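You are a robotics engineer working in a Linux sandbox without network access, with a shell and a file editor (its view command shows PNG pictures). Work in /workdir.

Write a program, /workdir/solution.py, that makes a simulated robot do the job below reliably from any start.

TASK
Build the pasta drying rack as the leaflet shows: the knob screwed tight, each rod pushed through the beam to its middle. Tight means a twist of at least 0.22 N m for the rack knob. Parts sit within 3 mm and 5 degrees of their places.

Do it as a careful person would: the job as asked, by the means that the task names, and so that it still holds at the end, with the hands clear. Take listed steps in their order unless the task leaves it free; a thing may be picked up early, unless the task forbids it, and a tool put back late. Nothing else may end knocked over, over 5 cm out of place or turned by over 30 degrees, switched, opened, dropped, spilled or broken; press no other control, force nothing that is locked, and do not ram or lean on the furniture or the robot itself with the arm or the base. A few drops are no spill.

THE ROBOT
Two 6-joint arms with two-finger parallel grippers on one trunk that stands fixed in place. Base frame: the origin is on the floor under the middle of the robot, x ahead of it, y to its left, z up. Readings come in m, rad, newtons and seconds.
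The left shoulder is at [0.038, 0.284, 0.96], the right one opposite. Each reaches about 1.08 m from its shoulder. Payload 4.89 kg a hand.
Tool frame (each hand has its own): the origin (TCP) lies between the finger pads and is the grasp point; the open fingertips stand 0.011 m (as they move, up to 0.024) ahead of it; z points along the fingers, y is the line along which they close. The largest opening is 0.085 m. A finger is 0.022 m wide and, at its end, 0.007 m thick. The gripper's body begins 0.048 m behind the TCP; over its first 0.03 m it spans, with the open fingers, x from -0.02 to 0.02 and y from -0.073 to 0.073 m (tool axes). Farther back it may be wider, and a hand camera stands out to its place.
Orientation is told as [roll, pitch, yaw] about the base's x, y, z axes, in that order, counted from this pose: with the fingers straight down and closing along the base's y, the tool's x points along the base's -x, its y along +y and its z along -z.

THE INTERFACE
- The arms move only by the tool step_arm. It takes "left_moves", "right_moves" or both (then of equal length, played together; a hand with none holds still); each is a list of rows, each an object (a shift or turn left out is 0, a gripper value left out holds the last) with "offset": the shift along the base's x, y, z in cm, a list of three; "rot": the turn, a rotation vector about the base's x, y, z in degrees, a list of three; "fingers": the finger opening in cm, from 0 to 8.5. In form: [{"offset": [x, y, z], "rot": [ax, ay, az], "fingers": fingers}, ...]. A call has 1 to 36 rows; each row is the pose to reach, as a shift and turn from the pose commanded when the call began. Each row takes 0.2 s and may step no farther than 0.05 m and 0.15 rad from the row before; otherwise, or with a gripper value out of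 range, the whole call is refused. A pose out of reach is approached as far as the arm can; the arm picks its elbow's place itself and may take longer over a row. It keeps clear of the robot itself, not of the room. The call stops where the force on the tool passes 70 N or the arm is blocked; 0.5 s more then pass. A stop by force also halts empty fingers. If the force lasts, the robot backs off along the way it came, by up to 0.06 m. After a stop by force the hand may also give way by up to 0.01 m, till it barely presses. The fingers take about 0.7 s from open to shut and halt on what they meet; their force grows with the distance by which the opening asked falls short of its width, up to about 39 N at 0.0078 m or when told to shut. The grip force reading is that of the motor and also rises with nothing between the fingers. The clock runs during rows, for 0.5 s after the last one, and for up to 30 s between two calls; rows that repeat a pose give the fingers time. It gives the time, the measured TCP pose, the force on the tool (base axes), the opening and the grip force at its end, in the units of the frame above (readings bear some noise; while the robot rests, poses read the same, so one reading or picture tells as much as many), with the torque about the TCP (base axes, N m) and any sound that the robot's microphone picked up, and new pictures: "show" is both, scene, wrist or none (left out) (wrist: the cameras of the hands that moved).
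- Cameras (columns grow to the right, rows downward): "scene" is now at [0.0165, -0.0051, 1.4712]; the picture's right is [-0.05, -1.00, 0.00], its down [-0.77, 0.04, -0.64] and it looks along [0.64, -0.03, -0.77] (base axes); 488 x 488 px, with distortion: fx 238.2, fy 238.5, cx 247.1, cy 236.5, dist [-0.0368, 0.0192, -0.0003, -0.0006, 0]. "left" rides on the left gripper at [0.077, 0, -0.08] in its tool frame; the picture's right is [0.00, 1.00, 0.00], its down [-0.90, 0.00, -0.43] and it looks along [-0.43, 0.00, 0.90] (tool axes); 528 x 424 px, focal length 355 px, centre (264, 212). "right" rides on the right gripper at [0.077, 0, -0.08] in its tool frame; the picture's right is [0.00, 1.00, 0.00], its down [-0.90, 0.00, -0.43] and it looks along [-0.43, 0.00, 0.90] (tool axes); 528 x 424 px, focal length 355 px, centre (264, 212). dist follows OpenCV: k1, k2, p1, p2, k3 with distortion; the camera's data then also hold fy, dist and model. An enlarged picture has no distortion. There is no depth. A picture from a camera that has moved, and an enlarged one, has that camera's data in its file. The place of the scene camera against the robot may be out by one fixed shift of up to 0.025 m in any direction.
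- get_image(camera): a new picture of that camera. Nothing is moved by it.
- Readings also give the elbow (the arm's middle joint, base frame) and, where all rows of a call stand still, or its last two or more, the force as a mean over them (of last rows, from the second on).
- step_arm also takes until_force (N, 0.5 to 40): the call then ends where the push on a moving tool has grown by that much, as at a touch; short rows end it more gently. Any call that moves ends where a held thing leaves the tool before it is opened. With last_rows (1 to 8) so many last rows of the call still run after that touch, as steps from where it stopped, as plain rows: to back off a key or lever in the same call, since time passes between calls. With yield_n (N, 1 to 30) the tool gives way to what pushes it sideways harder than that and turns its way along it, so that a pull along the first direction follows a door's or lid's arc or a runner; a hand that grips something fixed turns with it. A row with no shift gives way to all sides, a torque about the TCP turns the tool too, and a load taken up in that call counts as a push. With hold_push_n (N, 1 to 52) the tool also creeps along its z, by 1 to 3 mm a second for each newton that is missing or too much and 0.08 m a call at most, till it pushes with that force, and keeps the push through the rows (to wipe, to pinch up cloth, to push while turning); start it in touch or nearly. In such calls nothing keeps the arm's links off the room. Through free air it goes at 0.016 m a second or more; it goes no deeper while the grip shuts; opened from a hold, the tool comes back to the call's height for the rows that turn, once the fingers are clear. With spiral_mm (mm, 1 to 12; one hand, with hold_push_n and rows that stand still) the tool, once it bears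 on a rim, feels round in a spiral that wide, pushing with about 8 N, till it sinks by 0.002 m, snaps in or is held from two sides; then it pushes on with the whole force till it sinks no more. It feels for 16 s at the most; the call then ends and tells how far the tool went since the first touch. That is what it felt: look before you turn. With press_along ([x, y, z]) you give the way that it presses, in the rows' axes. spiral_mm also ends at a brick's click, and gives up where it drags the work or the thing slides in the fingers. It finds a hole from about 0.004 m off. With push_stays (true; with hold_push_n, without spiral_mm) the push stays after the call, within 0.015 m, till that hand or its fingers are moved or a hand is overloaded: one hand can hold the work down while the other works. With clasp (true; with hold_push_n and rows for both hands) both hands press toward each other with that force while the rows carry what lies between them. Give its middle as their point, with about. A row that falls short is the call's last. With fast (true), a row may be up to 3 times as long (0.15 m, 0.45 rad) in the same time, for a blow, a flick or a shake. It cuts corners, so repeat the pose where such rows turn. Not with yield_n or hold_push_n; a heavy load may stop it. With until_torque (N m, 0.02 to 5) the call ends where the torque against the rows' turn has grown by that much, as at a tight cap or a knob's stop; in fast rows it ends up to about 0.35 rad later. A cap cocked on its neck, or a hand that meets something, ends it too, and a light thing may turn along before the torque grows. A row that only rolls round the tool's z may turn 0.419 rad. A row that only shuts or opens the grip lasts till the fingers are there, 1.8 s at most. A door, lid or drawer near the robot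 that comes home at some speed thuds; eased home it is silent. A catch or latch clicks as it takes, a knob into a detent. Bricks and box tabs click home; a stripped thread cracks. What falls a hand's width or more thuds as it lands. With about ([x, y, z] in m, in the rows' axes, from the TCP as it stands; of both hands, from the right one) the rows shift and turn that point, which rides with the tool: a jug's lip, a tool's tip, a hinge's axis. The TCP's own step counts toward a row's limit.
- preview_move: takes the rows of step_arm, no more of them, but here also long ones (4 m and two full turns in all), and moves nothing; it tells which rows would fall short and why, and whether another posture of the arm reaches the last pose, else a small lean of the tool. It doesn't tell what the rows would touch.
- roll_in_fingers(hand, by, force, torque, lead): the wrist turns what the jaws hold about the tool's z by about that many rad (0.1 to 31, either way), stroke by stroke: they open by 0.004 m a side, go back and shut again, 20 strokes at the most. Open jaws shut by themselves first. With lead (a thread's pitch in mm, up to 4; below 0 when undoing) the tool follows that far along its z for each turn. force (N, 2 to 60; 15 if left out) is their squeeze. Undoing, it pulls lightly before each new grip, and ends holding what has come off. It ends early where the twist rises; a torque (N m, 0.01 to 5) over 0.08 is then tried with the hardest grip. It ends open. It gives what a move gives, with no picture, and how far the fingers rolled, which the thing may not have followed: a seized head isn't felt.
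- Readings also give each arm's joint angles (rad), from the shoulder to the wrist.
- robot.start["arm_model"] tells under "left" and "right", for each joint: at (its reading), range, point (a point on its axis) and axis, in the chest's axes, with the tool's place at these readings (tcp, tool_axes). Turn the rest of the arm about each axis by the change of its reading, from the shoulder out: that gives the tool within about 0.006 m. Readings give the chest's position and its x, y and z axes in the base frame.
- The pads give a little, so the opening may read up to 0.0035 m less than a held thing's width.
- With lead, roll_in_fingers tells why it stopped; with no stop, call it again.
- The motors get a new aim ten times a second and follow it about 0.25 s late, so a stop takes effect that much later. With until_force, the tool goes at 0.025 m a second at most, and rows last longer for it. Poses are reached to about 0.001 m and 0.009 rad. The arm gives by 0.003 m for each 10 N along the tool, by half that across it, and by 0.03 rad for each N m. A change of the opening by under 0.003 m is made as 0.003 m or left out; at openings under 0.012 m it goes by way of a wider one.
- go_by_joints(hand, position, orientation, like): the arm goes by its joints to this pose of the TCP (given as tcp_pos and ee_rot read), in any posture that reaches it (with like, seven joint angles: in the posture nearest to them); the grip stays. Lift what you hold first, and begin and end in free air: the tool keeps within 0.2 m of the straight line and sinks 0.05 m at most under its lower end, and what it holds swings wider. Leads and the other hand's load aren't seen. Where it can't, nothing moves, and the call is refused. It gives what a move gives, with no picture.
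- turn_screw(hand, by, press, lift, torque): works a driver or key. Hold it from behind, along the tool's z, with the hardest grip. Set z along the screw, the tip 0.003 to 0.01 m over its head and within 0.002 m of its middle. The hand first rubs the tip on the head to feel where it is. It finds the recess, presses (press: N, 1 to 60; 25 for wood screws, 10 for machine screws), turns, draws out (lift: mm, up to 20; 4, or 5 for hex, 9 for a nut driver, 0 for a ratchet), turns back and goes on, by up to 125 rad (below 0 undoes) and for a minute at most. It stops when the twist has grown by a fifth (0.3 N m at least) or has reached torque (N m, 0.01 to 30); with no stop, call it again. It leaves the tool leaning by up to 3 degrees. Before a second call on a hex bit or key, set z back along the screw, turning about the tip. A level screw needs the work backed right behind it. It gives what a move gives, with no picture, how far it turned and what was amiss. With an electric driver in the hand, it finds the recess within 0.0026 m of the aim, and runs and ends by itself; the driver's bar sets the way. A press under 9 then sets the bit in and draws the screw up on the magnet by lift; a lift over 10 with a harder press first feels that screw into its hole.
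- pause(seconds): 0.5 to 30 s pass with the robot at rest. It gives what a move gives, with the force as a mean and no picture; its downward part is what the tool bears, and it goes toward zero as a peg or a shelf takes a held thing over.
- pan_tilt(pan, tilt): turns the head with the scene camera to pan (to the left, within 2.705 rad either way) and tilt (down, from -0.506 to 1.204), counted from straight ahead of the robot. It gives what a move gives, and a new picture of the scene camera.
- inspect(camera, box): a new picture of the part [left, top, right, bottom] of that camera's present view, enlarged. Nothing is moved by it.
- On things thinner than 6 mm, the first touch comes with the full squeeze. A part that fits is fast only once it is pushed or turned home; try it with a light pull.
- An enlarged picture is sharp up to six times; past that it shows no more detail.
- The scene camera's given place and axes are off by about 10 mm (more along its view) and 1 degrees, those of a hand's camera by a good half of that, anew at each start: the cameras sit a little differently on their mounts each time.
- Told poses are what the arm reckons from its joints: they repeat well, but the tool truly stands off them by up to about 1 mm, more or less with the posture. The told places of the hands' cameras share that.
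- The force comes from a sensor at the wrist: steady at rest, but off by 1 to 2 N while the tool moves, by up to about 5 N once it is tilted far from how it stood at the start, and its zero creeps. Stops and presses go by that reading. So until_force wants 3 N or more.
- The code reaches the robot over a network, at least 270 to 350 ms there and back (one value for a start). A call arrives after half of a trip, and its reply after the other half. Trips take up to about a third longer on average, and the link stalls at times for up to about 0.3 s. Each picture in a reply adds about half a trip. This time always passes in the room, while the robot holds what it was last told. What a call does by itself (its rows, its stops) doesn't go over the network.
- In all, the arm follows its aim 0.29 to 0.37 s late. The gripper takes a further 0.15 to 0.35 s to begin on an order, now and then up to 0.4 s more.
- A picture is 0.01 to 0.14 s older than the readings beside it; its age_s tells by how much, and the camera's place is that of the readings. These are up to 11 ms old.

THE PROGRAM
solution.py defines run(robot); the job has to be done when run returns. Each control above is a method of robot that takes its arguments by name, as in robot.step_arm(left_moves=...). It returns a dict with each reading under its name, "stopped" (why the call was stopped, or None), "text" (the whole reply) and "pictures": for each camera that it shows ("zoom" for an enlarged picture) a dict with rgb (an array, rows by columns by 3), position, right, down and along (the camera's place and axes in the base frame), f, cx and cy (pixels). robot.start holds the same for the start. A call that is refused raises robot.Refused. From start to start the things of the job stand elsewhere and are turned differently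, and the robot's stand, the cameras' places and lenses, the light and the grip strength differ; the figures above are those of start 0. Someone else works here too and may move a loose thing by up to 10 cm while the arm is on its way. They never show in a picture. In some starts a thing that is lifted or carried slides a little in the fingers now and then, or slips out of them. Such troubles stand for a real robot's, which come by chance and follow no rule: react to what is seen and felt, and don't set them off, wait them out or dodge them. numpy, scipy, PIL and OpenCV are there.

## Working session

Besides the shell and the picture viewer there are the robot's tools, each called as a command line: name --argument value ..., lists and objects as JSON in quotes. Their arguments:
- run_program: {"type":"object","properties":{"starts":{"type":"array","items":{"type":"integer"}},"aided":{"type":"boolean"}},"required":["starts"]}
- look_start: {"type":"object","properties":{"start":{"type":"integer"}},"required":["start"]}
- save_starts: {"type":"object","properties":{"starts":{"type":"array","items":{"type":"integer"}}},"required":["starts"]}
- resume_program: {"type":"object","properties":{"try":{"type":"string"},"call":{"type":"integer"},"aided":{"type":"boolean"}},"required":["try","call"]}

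Start 0 reads:
clock: 0.0
left_tcp_pos: [0.5637, 0.2012, 1.0907]
left_ee_rot: [0.0, 0.0, 0.0]
left_wrist_force: [0.0, 0.0, 0.0]
left_torque: [0.0, 0.0, 0.0]
left_opening: 0.0851
left_grip_force: 0.0
left_joint angles: [0.162, 0.103, 0.0, 1.597, 1.7, 1.571, 0.164]
left_elbow: [0.102, 0.406, 1.3828]
right_tcp_pos: [0.5119, -0.3525, 1.0335]
right_ee_rot: [-0.002, 0.0, 0.0]
right_wrist_force: [0.0, 0.0, 0.0]
right_torque: [0.0, 0.0, 0.0]
right_opening: 0.0851
right_grip_force: 0.0
right_joint angles: [-0.148, -0.094, 0.0, 1.943, 1.848, 1.573, -0.148]
right_elbow: [0.021, -0.407, 1.383]
chest position: [0.0001, 0.0, 0.96]
chest axes: [[1.0, 0.0, 0.0], [0.0, 1.0, 0.0], [0.0, 0.0, 1.0]]
head pan, tilt: [-0.051, 0.874]
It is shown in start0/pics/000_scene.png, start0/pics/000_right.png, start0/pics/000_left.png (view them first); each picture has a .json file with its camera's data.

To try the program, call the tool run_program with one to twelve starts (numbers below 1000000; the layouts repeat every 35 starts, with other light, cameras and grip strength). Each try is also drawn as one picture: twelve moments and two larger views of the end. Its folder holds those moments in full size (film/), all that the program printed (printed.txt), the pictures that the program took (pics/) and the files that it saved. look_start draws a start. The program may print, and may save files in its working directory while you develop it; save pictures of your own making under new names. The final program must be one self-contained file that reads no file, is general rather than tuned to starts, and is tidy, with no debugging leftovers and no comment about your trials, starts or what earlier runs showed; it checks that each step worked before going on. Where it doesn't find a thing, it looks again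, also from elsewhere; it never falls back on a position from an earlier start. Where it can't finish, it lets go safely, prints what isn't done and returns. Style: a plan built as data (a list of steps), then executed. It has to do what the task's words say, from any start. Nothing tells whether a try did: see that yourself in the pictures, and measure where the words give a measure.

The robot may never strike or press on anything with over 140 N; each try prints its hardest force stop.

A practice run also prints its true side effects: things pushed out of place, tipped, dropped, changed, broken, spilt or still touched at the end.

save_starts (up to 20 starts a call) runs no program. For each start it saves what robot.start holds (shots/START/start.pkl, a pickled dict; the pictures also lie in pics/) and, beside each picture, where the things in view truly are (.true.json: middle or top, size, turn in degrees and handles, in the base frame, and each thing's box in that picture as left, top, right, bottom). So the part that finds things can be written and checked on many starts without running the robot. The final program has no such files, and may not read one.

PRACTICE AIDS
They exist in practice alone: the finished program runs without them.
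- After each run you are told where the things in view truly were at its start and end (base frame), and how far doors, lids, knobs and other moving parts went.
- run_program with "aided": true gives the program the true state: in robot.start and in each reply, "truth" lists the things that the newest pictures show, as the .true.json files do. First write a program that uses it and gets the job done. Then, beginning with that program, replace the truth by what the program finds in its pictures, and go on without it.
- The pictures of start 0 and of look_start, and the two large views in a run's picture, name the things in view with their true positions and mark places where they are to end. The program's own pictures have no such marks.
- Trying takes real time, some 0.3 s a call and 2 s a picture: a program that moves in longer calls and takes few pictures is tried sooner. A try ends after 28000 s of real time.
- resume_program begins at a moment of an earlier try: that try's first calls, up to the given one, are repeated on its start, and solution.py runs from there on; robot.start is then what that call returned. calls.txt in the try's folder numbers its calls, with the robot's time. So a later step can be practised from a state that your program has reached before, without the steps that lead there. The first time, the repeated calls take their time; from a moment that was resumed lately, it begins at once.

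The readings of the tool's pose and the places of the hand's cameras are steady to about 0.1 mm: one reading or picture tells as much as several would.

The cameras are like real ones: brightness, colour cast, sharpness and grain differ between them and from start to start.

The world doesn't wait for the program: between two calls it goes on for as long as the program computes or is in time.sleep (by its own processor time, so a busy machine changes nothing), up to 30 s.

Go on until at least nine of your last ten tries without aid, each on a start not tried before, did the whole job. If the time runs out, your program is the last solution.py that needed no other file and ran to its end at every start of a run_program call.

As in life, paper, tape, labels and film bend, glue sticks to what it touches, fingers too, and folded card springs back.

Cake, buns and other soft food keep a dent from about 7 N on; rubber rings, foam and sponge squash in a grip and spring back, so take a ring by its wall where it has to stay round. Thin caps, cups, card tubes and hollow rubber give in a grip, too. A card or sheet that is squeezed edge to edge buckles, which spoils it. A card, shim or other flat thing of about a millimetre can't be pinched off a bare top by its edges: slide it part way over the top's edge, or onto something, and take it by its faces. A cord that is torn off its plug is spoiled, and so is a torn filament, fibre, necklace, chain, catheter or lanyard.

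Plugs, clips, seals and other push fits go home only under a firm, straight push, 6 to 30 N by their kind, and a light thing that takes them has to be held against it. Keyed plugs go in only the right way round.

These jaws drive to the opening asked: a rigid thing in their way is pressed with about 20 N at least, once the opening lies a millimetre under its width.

```bash
cd /workdir; ls -laR . | head -50; for f in start0/pics/*.json; do echo $f; cat $f; echo; done; nproc; python3 -V
```

```text
.:
total 16
drwxr-xr-x  4 agent agent 4096 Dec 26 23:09 .
drwxr-xr-x 22 root  root  4096 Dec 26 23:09 ..
drwxr-xr-x  2 agent agent 4096 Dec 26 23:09 pics
drwxr-xr-x  3 agent agent 4096 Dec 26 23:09 start0

./pics:
total 8
drwxr-xr-x 2 agent agent 4096 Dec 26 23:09 .
drwxr-xr-x 4 agent agent 4096 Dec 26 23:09 ..

./start0:
total 12
drwxr-xr-x 3 agent agent 4096 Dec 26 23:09 .
drwxr-xr-x 4 agent agent 4096 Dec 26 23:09 ..
drwxr-xr-x 2 agent agent 4096 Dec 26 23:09 pics

./start0/pics:
total 956
drwxr-xr-x 2 agent agent   4096 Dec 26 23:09 .
drwxr-xr-x 3 agent agent   4096 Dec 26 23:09 ..
-rw-r--r-- 1 agent agent    193 Jan  1  1970 000_left.json
-rw-r--r-- 1 agent agent 292802 Jan  1  1970 000_left.png
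-rw-r--r-- 1 agent agent    198 Jan  1  1970 000_right.json
-rw-r--r-- 1 agent agent 294479 Jan  1  1970 000_right.png
-rw-r--r-- 1 agent agent    280 Jan  1  1970 000_scene.json
-rw-r--r-- 1 agent agent 366727 Jan  1  1970 000_scene.png
start0/pics/000_left.json
{"position": [0.4867, 0.202, 1.1701], "right": [0.0003, 1.0, -0.0013], "down": [0.903, 0.0004, 0.4296], "along": [0.4296, -0.0013, -0.903], "f": 355.1, "cx": 264.0, "cy": 212.0, "age_s": 0.042}
start0/pics/000_right.json
{"position": [0.4347, -0.3528, 1.1132], "right": [0.0013, 1.0, -0.0019], "down": [0.9029, -0.0004, 0.4298], "along": [0.4298, -0.0024, -0.9029], "f": 355.1, "cx": 264.0, "cy": 212.0, "age_s": 0.046}
start0/pics/000_scene.json
{"position": [0.0165, -0.0051, 1.4712], "right": [-0.0502, -0.9987, 0.0], "down": [-0.7665, 0.0385, -0.6411], "along": [0.6403, -0.0322, -0.7674], "f": 238.2, "cx": 247.1, "cy": 236.5, "fy": 238.5, "dist": [-0.0368, 0.0192, -0.0003, -0.0006, 0], "model": "radial", "age_s": 0.046}
2
Python 3.13.15
```

View /workdir/start0/pics/000_scene.png

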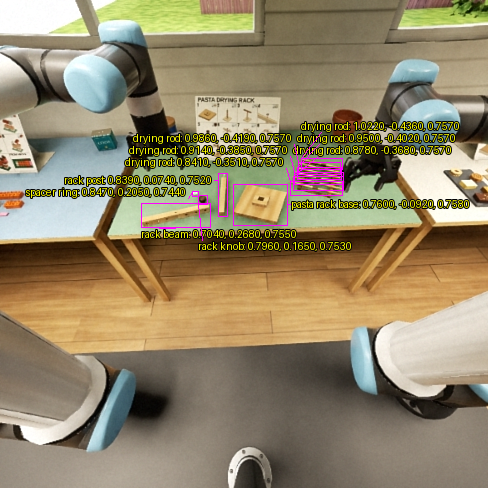

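View /workdir/start0/pics/000_right.png

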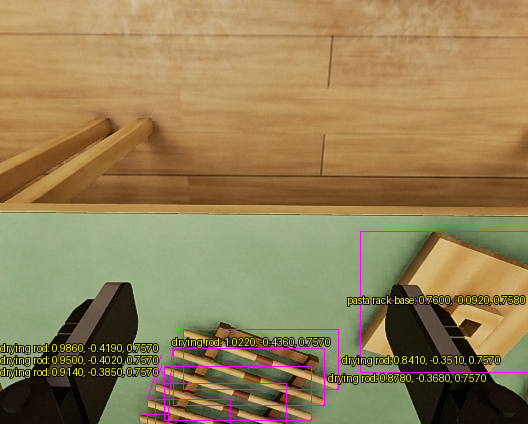

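View /workdir/start0/pics/000_left.png

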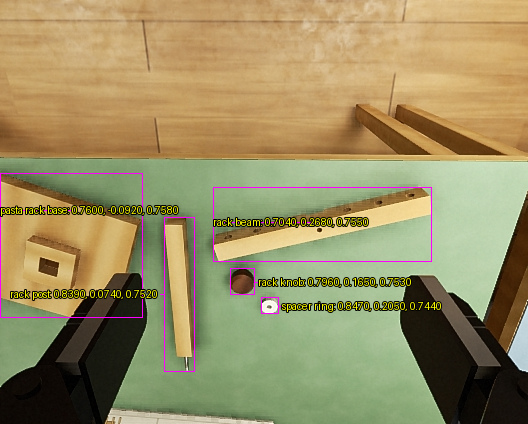

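save_starts --starts '[0,1,2,3,4,5,6,7,8,9,10,11,12,13,14,15,16,17,18,19]'

```text
shots/0: start.pkl, pics/000_scene.true.json, pics/000_right.true.json, pics/000_left.true.json
shots/1: start.pkl, pics/000_scene.true.json, pics/000_right.true.json, pics/000_left.true.json
shots/2: start.pkl, pics/000_scene.true.json, pics/000_right.true.json, pics/000_left.true.json
shots/3: start.pkl, pics/000_scene.true.json, pics/000_right.true.json, pics/000_left.true.json
shots/4: start.pkl, pics/000_scene.true.json, pics/000_right.true.json, pics/000_left.true.json
shots/5: start.pkl, pics/000_scene.true.json, pics/000_right.true.json, pics/000_left.true.json
shots/6: start.pkl, pics/000_scene.true.json, pics/000_right.true.json, pics/000_left.true.json
shots/7: start.pkl, pics/000_scene.true.json, pics/000_right.true.json, pics/000_left.true.json
shots/8: start.pkl, pics/000_scene.true.json, pics/000_right.true.json, pics/000_left.true.json
shots/9: start.pkl, pics/000_scene.true.json, pics/000_right.true.json, pics/000_left.true.json
shots/10: start.pkl, pics/000_scene.true.json, pics/000_right.true.json, pics/000_left.true.json
shots/11: start.pkl, pics/000_scene.true.json, pics/000_right.true.json, pics/000_left.true.json
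shots/12: start.pkl, pics/000_scene.true.json, pics/000_right.true.json, pics/000_left.true.json
shots/13: start.pkl, pics/000_scene.true.json, pics/000_right.true.json, pics/000_left.true.json
shots/14: start.pkl, pics/000_scene.true.json, pics/000_right.true.json, pics/000_left.true.json
shots/15: start.pkl, pics/000_scene.true.json, pics/000_right.true.json, pics/000_left.true.json
shots/16: start.pkl, pics/000_scene.true.json, pics/000_right.true.json, pics/000_left.true.json
shots/17: start.pkl, pics/000_scene.true.json, pics/000_right.true.json, pics/000_left.true.json
shots/18: start.pkl, pics/000_scene.true.json, pics/000_right.true.json, pics/000_left.true.json
shots/19: start.pkl, pics/000_scene.true.json, pics/000_right.true.json, pics/000_left.true.json
```

```bash
cd /workdir; cat > solution.py <<'EOF'
def run(robot):
    s = robot.start
    print({k:(v if k!='pictures' else None) for k,v in s.items()})
    r = robot.inspect(camera="scene", box=[190,85,290,145])
    print(r['text'])
    r = robot.inspect(camera="scene", box=[130,140,250,240])
    r = robot.inspect(camera="scene", box=[230,140,350,240])
    r = robot.inspect(camera="left", box=[200,170,440,330])
    r = robot.inspect(camera="left", box=[0,170,220,390])
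    r = robot.inspect(camera="left", box=[210,250,300,330])
    r = robot.inspect(camera="left", box=[150,320,230,390])
    r = robot.inspect(camera="right", box=[130,300,350,424])
EOF
```

```text
(no output)
```

run_program --starts '[0]' --aided true

```text
start 0: the program ran to its end; ended at 4 s after 8 calls; force stops 0; side effects: none; picture: runs/002_start0/film.png
truly, at the start (base frame, m): pasta rack base middle [0.76, -0.092, 0.758], turned -21.0 degrees; rack post middle [0.839, 0.074, 0.752], turned -92.0 degrees; rack beam middle [0.704, 0.268, 0.755], turned 105.0 degrees; spacer ring middle [0.847, 0.205, 0.744], turned -158.0 degrees; drying rod middle [0.841, -0.351, 0.757], turned -25.0 degrees; drying rod middle [0.878, -0.368, 0.757], turned -25.0 degrees; drying rod middle [0.914, -0.385, 0.757], turned -25.0 degrees; drying rod middle [0.95, -0.402, 0.757], turned -25.0 degrees; drying rod middle [0.986, -0.419, 0.757], turned -25.0 degrees; drying rod middle [1.022, -0.436, 0.757], turned -25.0 degrees; rack knob middle [0.796, 0.165, 0.753], turned -165.0 degrees
truly, at the end (base frame, m): pasta rack base middle [0.76, -0.092, 0.758], turned -21.0 degrees; rack post middle [0.839, 0.074, 0.752], turned -92.0 degrees; rack beam middle [0.704, 0.268, 0.755], turned 105.0 degrees; spacer ring middle [0.847, 0.205, 0.744], turned -158.0 degrees; drying rod middle [0.841, -0.351, 0.757], turned -25.0 degrees; drying rod middle [0.878, -0.368, 0.757], turned -25.0 degrees; drying rod middle [0.914, -0.385, 0.757], turned -25.0 degrees; drying rod middle [0.95, -0.402, 0.757], turned -25.0 degrees; drying rod middle [0.986, -0.419, 0.757], turned -25.0 degrees; drying rod middle [1.022, -0.436, 0.757], turned -25.0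 degrees; rack knob middle [0.796, 0.165, 0.753], turned -165.0 degrees
 [0.01, 0.01, 0.24], 'yaw': -25.0, 'tilt': 90, 'foot_top_z': [0.751, 0.763]}, {'name': 'drying rod', 'centre': [0.878, -0.368, 0.757], 'size': [0.01, 0.01, 0.24], 'yaw': -25.0, 'tilt': 90, 'foot_top_z': [0.751, 0.763]}, {'name': 'drying rod', 'centre': [0.914, -0.385, 0.757], 'size': [0.01, 0.01, 0.24], 'yaw': -25.0, 'tilt': 90, 'foot_top_z': [0.751, 0.763]}, {'name': 'drying rod', 'centre': [0.95, -0.402, 0.757], 'size': [0.01, 0.01, 0.24], 'yaw': -25.0, 'tilt': 90, 'foot_top_z': [0.751, 0.763]}, {'name': 'drying rod', 'centre': [0.986, -0.419, 0.757], 'size': [0.01, 0.01, 0.24], 'yaw': -25.0, 'tilt': 90, 'foot_top_z': [0.751, 0.763]}, {'name': 'drying rod', 'centre': [1.022, -0.436, 0.757], 'size': [0.01, 0.01, 0.24], 'yaw': -25.0, 'tilt': 90, 'foot_top_z': [0.751, 0.763]}, {'name': 'rack knob', 'centre': [0.796, 0.165, 0.753], 'size': [0.034, 0.034, 0.027], 'yaw': -165.0, 'tilt': 0, 'foot_top_z': [0.74, 0.767]}], 'pictures': None, 'arm_model': {'left': {'at': [0.16301, 0.10315, 0.0, 1.59645, 1.6996, 1.56992, 0.16319], 'range': [[-2.96706, 2.96706], [-1.65806, 1.95477], [0.0, 0.0], [0.03491, 2.86234], [-1.15192, 4.76475], [-2.96706, 2.96706], [-3.05433, 3.05433]], 'point': [[0.06, 0.42, 0.0], [0.0376, 0.2838, 0.0], [0.0376, 0.2838, 0.0], [0.102, 0.406, 0.4227], [0.4856, 0.3429, 0.3724], [0.465, 0.2176, 0.3724], [0.5637, 0.2013, 0.2724]], 'axis': [[0.0, 0.0, -1.0], [0.1623, 0.9867, 0.0], [0.0, 0.0, 0.0], [0.1623, 0.9867, 0.0], [-0.1623, -0.9867, 0.0], [0.9867, -0.1623, 0.0001], [0.0, 0.0008, 1.0]], 'slides': [False, False, False, False, False, False, False], 'tcp': [0.5637, 0.2012, 0.1304], 'tool_axes': [[-1.0, -0.0002, 0.0], [-0.0002, 1.0, -0.0008], [0.0, -0.0008, -1.0]]}, 'right': {'at': [-0.1487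, -0.0946, 0.0, 1.94325, 1.849, 1.57237, -0.14818], 'range': [[-2.96706, 2.96706], [-1.65806, 1.95477], [0.0, 0.0], [0.03491, 2.86234], [-1.15192, 4.76475], [-2.96706, 2.96706], [-3.05433, 3.05433]], 'point': [[0.06, -0.42, 0.0], [0.0804, -0.2835, 0.0], [0.0804, -0.2835, 0.0], [0.0213, -0.4071, 0.4231], [0.3941, -0.463, 0.3156], [0.4129, -0.3374, 0.3156], [0.5118, -0.3523, 0.2156]], 'axis': [[0.0, 0.0, 1.0], [0.1481, 0.989, 0.0], [0.0, 0.0, 0.0], [0.1481, 0.989, 0.0], [-0.1481, -0.989, 0.0], [-0.989, 0.1481, -0.0002], [0.0, -0.0016, -1.0]], 'slides': [False, False, False, False, False, False, False], 'tcp': [0.5118, -0.3526, 0.0735], 'tool_axes': [[-1.0, 0.0004, 0.0], [0.0004, 1.0, -0.0016], [0.0, -0.0016, -1.0]]}}}
4.82 times; it has an f, cx and cy of its own
```

```bash
cd /workdir; ls -R runs/002_start0 | head -60; cat runs/002_start0/calls.txt; head -c 6000 runs/002_start0/printed.txt; echo; cat shots/0/pics/000_scene.true.json
```

```text
runs/002_start0:
calls.txt
film
film.png
pics
printed.txt
solution.py

runs/002_start0/film:
00_0s.png
01_0s.png
02_0s.png
03_0s.png
04_0s.png
05_0s.png
06_4s.png
07_4s.png
08_4s.png
09_4s.png
10_4s.png
11_4s.png

runs/002_start0/pics:
000_left.json
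000_left.png
000_right.json
000_right.png
000_scene.json
000_scene.png
001_zoom.json
001_zoom.png
002_zoom.json
002_zoom.png
003_zoom.json
003_zoom.png
004_zoom.json
004_zoom.png
005_zoom.json
005_zoom.png
006_zoom.json
006_zoom.png
007_zoom.json
007_zoom.png
008_zoom.json
008_zoom.png
1 0.2 s inspect
2 0.7 s inspect
3 1.2 s inspect
4 1.7 s inspect
5 2.2 s inspect
6 2.7 s inspect
7 3.2 s inspect
8 3.7 s inspect
{'stopped': None, 'text': 'clock: 0.0\nleft_tcp_pos: [0.5637, 0.2012, 1.0907]\nleft_ee_rot: [0.0, 0.0, 0.0]\nleft_wrist_force: [0.0, 0.0, 0.0]\nleft_torque: [0.0, 0.0, 0.0]\nleft_opening: 0.0851\nleft_grip_force: 0.0\nleft_joint angles: [0.162, 0.103, 0.0, 1.597, 1.7, 1.571, 0.164]\nleft_elbow: [0.102, 0.406, 1.3828]\nright_tcp_pos: [0.5119, -0.3525, 1.0335]\nright_ee_rot: [-0.002, 0.0, 0.0]\nright_wrist_force: [0.0, 0.0, 0.0]\nright_torque: [0.0, 0.0, 0.0]\nright_opening: 0.0851\nright_grip_force: 0.0\nright_joint angles: [-0.148, -0.094, 0.0, 1.943, 1.848, 1.573, -0.148]\nright_elbow: [0.021, -0.407, 1.383]\nchest position: [0.0001, 0.0, 0.96]\nchest axes: [[1.0, 0.0, 0.0], [0.0, 1.0, 0.0], [0.0, 0.0, 1.0]]\nhead pan, tilt: [-0.051, 0.874]', 'clock': 0.0, 'left_tcp_pos': [0.5637, 0.2012, 1.0907], 'left_ee_rot': [0.0, 0.0, 0.0], 'left_wrist_force': [0.0, 0.0, 0.0], 'left_torque': [0.0, 0.0, 0.0], 'left_opening': 0.0851, 'left_grip_force': 0.0, 'left_joint angles': [0.162, 0.103, 0.0, 1.597, 1.7, 1.571, 0.164], 'left_elbow': [0.102, 0.406, 1.3828], 'right_tcp_pos': [0.5119, -0.3525, 1.0335], 'right_ee_rot': [-0.002, 0.0, 0.0], 'right_wrist_force': [0.0, 0.0, 0.0], 'right_torque': [0.0, 0.0, 0.0], 'right_opening': 0.0851, 'right_grip_force': 0.0, 'right_joint angles': [-0.148, -0.094, 0.0, 1.943, 1.848, 1.573, -0.148], 'right_elbow': [0.021, -0.407, 1.383], 'chest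 position': [0.0001, 0.0, 0.96], 'chest axes': [[1.0, 0.0, 0.0], [0.0, 1.0, 0.0], [0.0, 0.0, 1.0]], 'head pan, tilt': [-0.051, 0.874], 'truth': [{'name': 'pasta rack base', 'centre': [0.76, -0.092, 0.758], 'size': [0.19, 0.19, 0.036], 'yaw': -21.0, 'tilt': 0, 'foot_top_z': [0.74, 0.776]}, {'name': 'rack post', 'centre': [0.839, 0.074, 0.752], 'size': [0.024, 0.024, 0.277], 'yaw': -92.0, 'tilt': 90, 'foot_top_z': [0.74, 0.764]}, {'name': 'rack beam', 'centre': [0.704, 0.268, 0.755], 'size': [0.28, 0.026, 0.03], 'yaw': 105.0, 'tilt': 0, 'foot_top_z': [0.74, 0.77]}, {'name': 'spacer ring', 'centre': [0.847, 0.205, 0.744], 'size': [0.024, 0.024, 0.009], 'yaw': -158.0, 'tilt': 0, 'foot_top_z': [0.74, 0.749]}, {'name': 'drying rod', 'centre': [0.841, -0.351, 0.757], 'size': [0.01, 0.01, 0.24], 'yaw': -25.0, 'tilt': 90, 'foot_top_z': [0.751, 0.763]}, {'name': 'drying rod', 'centre': [0.878, -0.368, 0.757], 'size': [0.01, 0.01, 0.24], 'yaw': -25.0, 'tilt': 90, 'foot_top_z': [0.751, 0.763]}, {'name': 'drying rod', 'centre': [0.914, -0.385, 0.757], 'size': [0.01, 0.01, 0.24], 'yaw': -25.0, 'tilt': 90, 'foot_top_z': [0.751, 0.763]}, {'name': 'drying rod', 'centre': [0.95, -0.402, 0.757], 'size': [0.01, 0.01, 0.24], 'yaw': -25.0, 'tilt': 90, 'foot_top_z': [0.751, 0.763]}, {'name': 'drying rod', 'centre': [0.986, -0.419, 0.757], 'size': [0.01, 0.01, 0.24], 'yaw': -25.0, 'tilt': 90, 'foot_top_z': [0.751, 0.763]}, {'name': 'drying rod', 'centre': [1.022, -0.436, 0.757], 'size': [0.01, 0.01, 0.24], 'yaw': -25.0, 'tilt': 90, 'foot_top_z': [0.751, 0.763]}, {'name': 'rack knob', 'centre': [0.796, 0.165, 0.753], 'size': [0.034, 0.034, 0.027], 'yaw': -165.0, 'tilt': 0, 'foot_top_z': [0.74, 0.767]}], 'pictures': None, 'arm_model': {'left': {'at': [0.16301, 0.10315, 0.0, 1.59645, 1.6996, 1.56992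, 0.16319], 'range': [[-2.96706, 2.96706], [-1.65806, 1.95477], [0.0, 0.0], [0.03491, 2.86234], [-1.15192, 4.76475], [-2.96706, 2.96706], [-3.05433, 3.05433]], 'point': [[0.06, 0.42, 0.0], [0.0376, 0.2838, 0.0], [0.0376, 0.2838, 0.0], [0.102, 0.406, 0.4227], [0.4856, 0.3429, 0.3724], [0.465, 0.2176, 0.3724], [0.5637, 0.2013, 0.2724]], 'axis': [[0.0, 0.0, -1.0], [0.1623, 0.9867, 0.0], [0.0, 0.0, 0.0], [0.1623, 0.9867, 0.0], [-0.1623, -0.9867, 0.0], [0.9867, -0.1623, 0.0001], [0.0, 0.0008, 1.0]], 'slides': [False, False, False, False, False, False, False], 'tcp': [0.5637, 0.2012, 0.1304], 'tool_axes': [[-1.0, -0.0002, 0.0], [-0.0002, 1.0, -0.0008], [0.0, -0.0008, -1.0]]}, 'right': {'at': [-0.1487, -0.0946, 0.0, 1.94325, 1.849, 1.57237, -0.14818], 'range': [[-2.96706, 2.96706], [-1.65806, 1.95477], [0.0, 0.0], [0.03491, 2.86234], [-1.15192, 4.76475], [-2.96706, 2.96706], [-3.05433, 3.05433]], 'point': [[0.06, -0.42, 0.0], [0.0804, -0.2835, 0.0], [0.0804, -0.2835, 0.0], [0.0213, -0.4071, 0.4231], [0.3941, -0.463, 0.3156], [0.4129, -0.3374, 0.3156], [0.5118, -0.3523, 0.2156]], 'axis': [[0.0, 0.0, 1.0], [0.1481, 0.989, 0.0], [0.0, 0.0, 0.0], [0.1481, 0.989, 0.0], [-0.1481, -0.989, 0.0], [-0.989, 0.1481, -0.0002], [0.0, -0.0016, -1.0]], 'slides': [False, False, False, False, False, False, False], 'tcp': [0.5118, -0.3526, 0.0735], 'tool_axes': [[-1.0, 0.0004, 0.0], [0.0004, 1.0, -0.0016], [0.0, -0.0016, -1.0]]}}}
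4.82 times; it has an f, cx and cy of its own

{"time_s": 0.0, "things": [{"name": "pasta rack base", "centre": [0.76, -0.092, 0.758], "size": [0.19, 0.19, 0.036], "yaw": -21.0, "tilt": 0, "foot_top_z": [0.74, 0.776], "box": [233, 184, 287, 225]}, {"name": "rack post", "centre": [0.839, 0.074, 0.752], "size": [0.024, 0.024, 0.277], "yaw": -92.0, "tilt": 90, "foot_top_z": [0.74, 0.764], "box": [218, 173, 227, 216]}, {"name": "rack beam", "centre": [0.704, 0.268, 0.755], "size": [0.28, 0.026, 0.03], "yaw": 105.0, "tilt": 0, "foot_top_z": [0.74, 0.77], "box": [141, 203, 210, 227]}, {"name": "spacer ring", "centre": [0.847, 0.205, 0.744], "size": [0.024, 0.024, 0.009], "yaw": -158.0, "tilt": 0, "foot_top_z": [0.74, 0.749], "box": [192, 191, 198, 196]}, {"name": "drying rod", "centre": [0.841, -0.351, 0.757], "size": [0.01, 0.01, 0.24], "yaw": -25.0, "tilt": 90, "foot_top_z": [0.751, 0.763], "box": [290, 181, 342, 195]}, {"name": "drying rod", "centre": [0.878, -0.368, 0.757], "size": [0.01, 0.01, 0.24], "yaw": -25.0, "tilt": 90, "foot_top_z": [0.751, 0.763], "box": [293, 176, 343, 190]}, {"name": "drying rod", "centre": [0.914, -0.385, 0.757], "size": [0.01, 0.01, 0.24], "yaw": -25.0, "tilt": 90, "foot_top_z": [0.751, 0.763], "box": [294, 172, 343, 184]}, {"name": "drying rod", "centre": [0.95, -0.402, 0.757], "size": [0.01, 0.01, 0.24], "yaw": -25.0, "tilt": 90, "foot_top_z": [0.751, 0.763], "box": [297, 167, 341, 179]}, {"name": "drying rod", "centre": [0.986, -0.419, 0.757], "size": [0.01, 0.01, 0.24], "yaw": -25.0, "tilt": 90, "foot_top_z": [0.751, 0.763], "box": [298, 162, 340, 174]}, {"name": "drying rod", "centre": [1.022, -0.436, 0.757], "size": [0.01, 0.01, 0.24], "yaw": -25.0, "tilt": 90, "foot_top_z": [0.751, 0.763], "box": [301, 158, 342, 169]}, {"name": "rack knob",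 "centre": [0.796, 0.165, 0.753], "size": [0.034, 0.034, 0.027], "yaw": -165.0, "tilt": 0, "foot_top_z": [0.74, 0.767], "box": [198, 195, 207, 204]}]}
```

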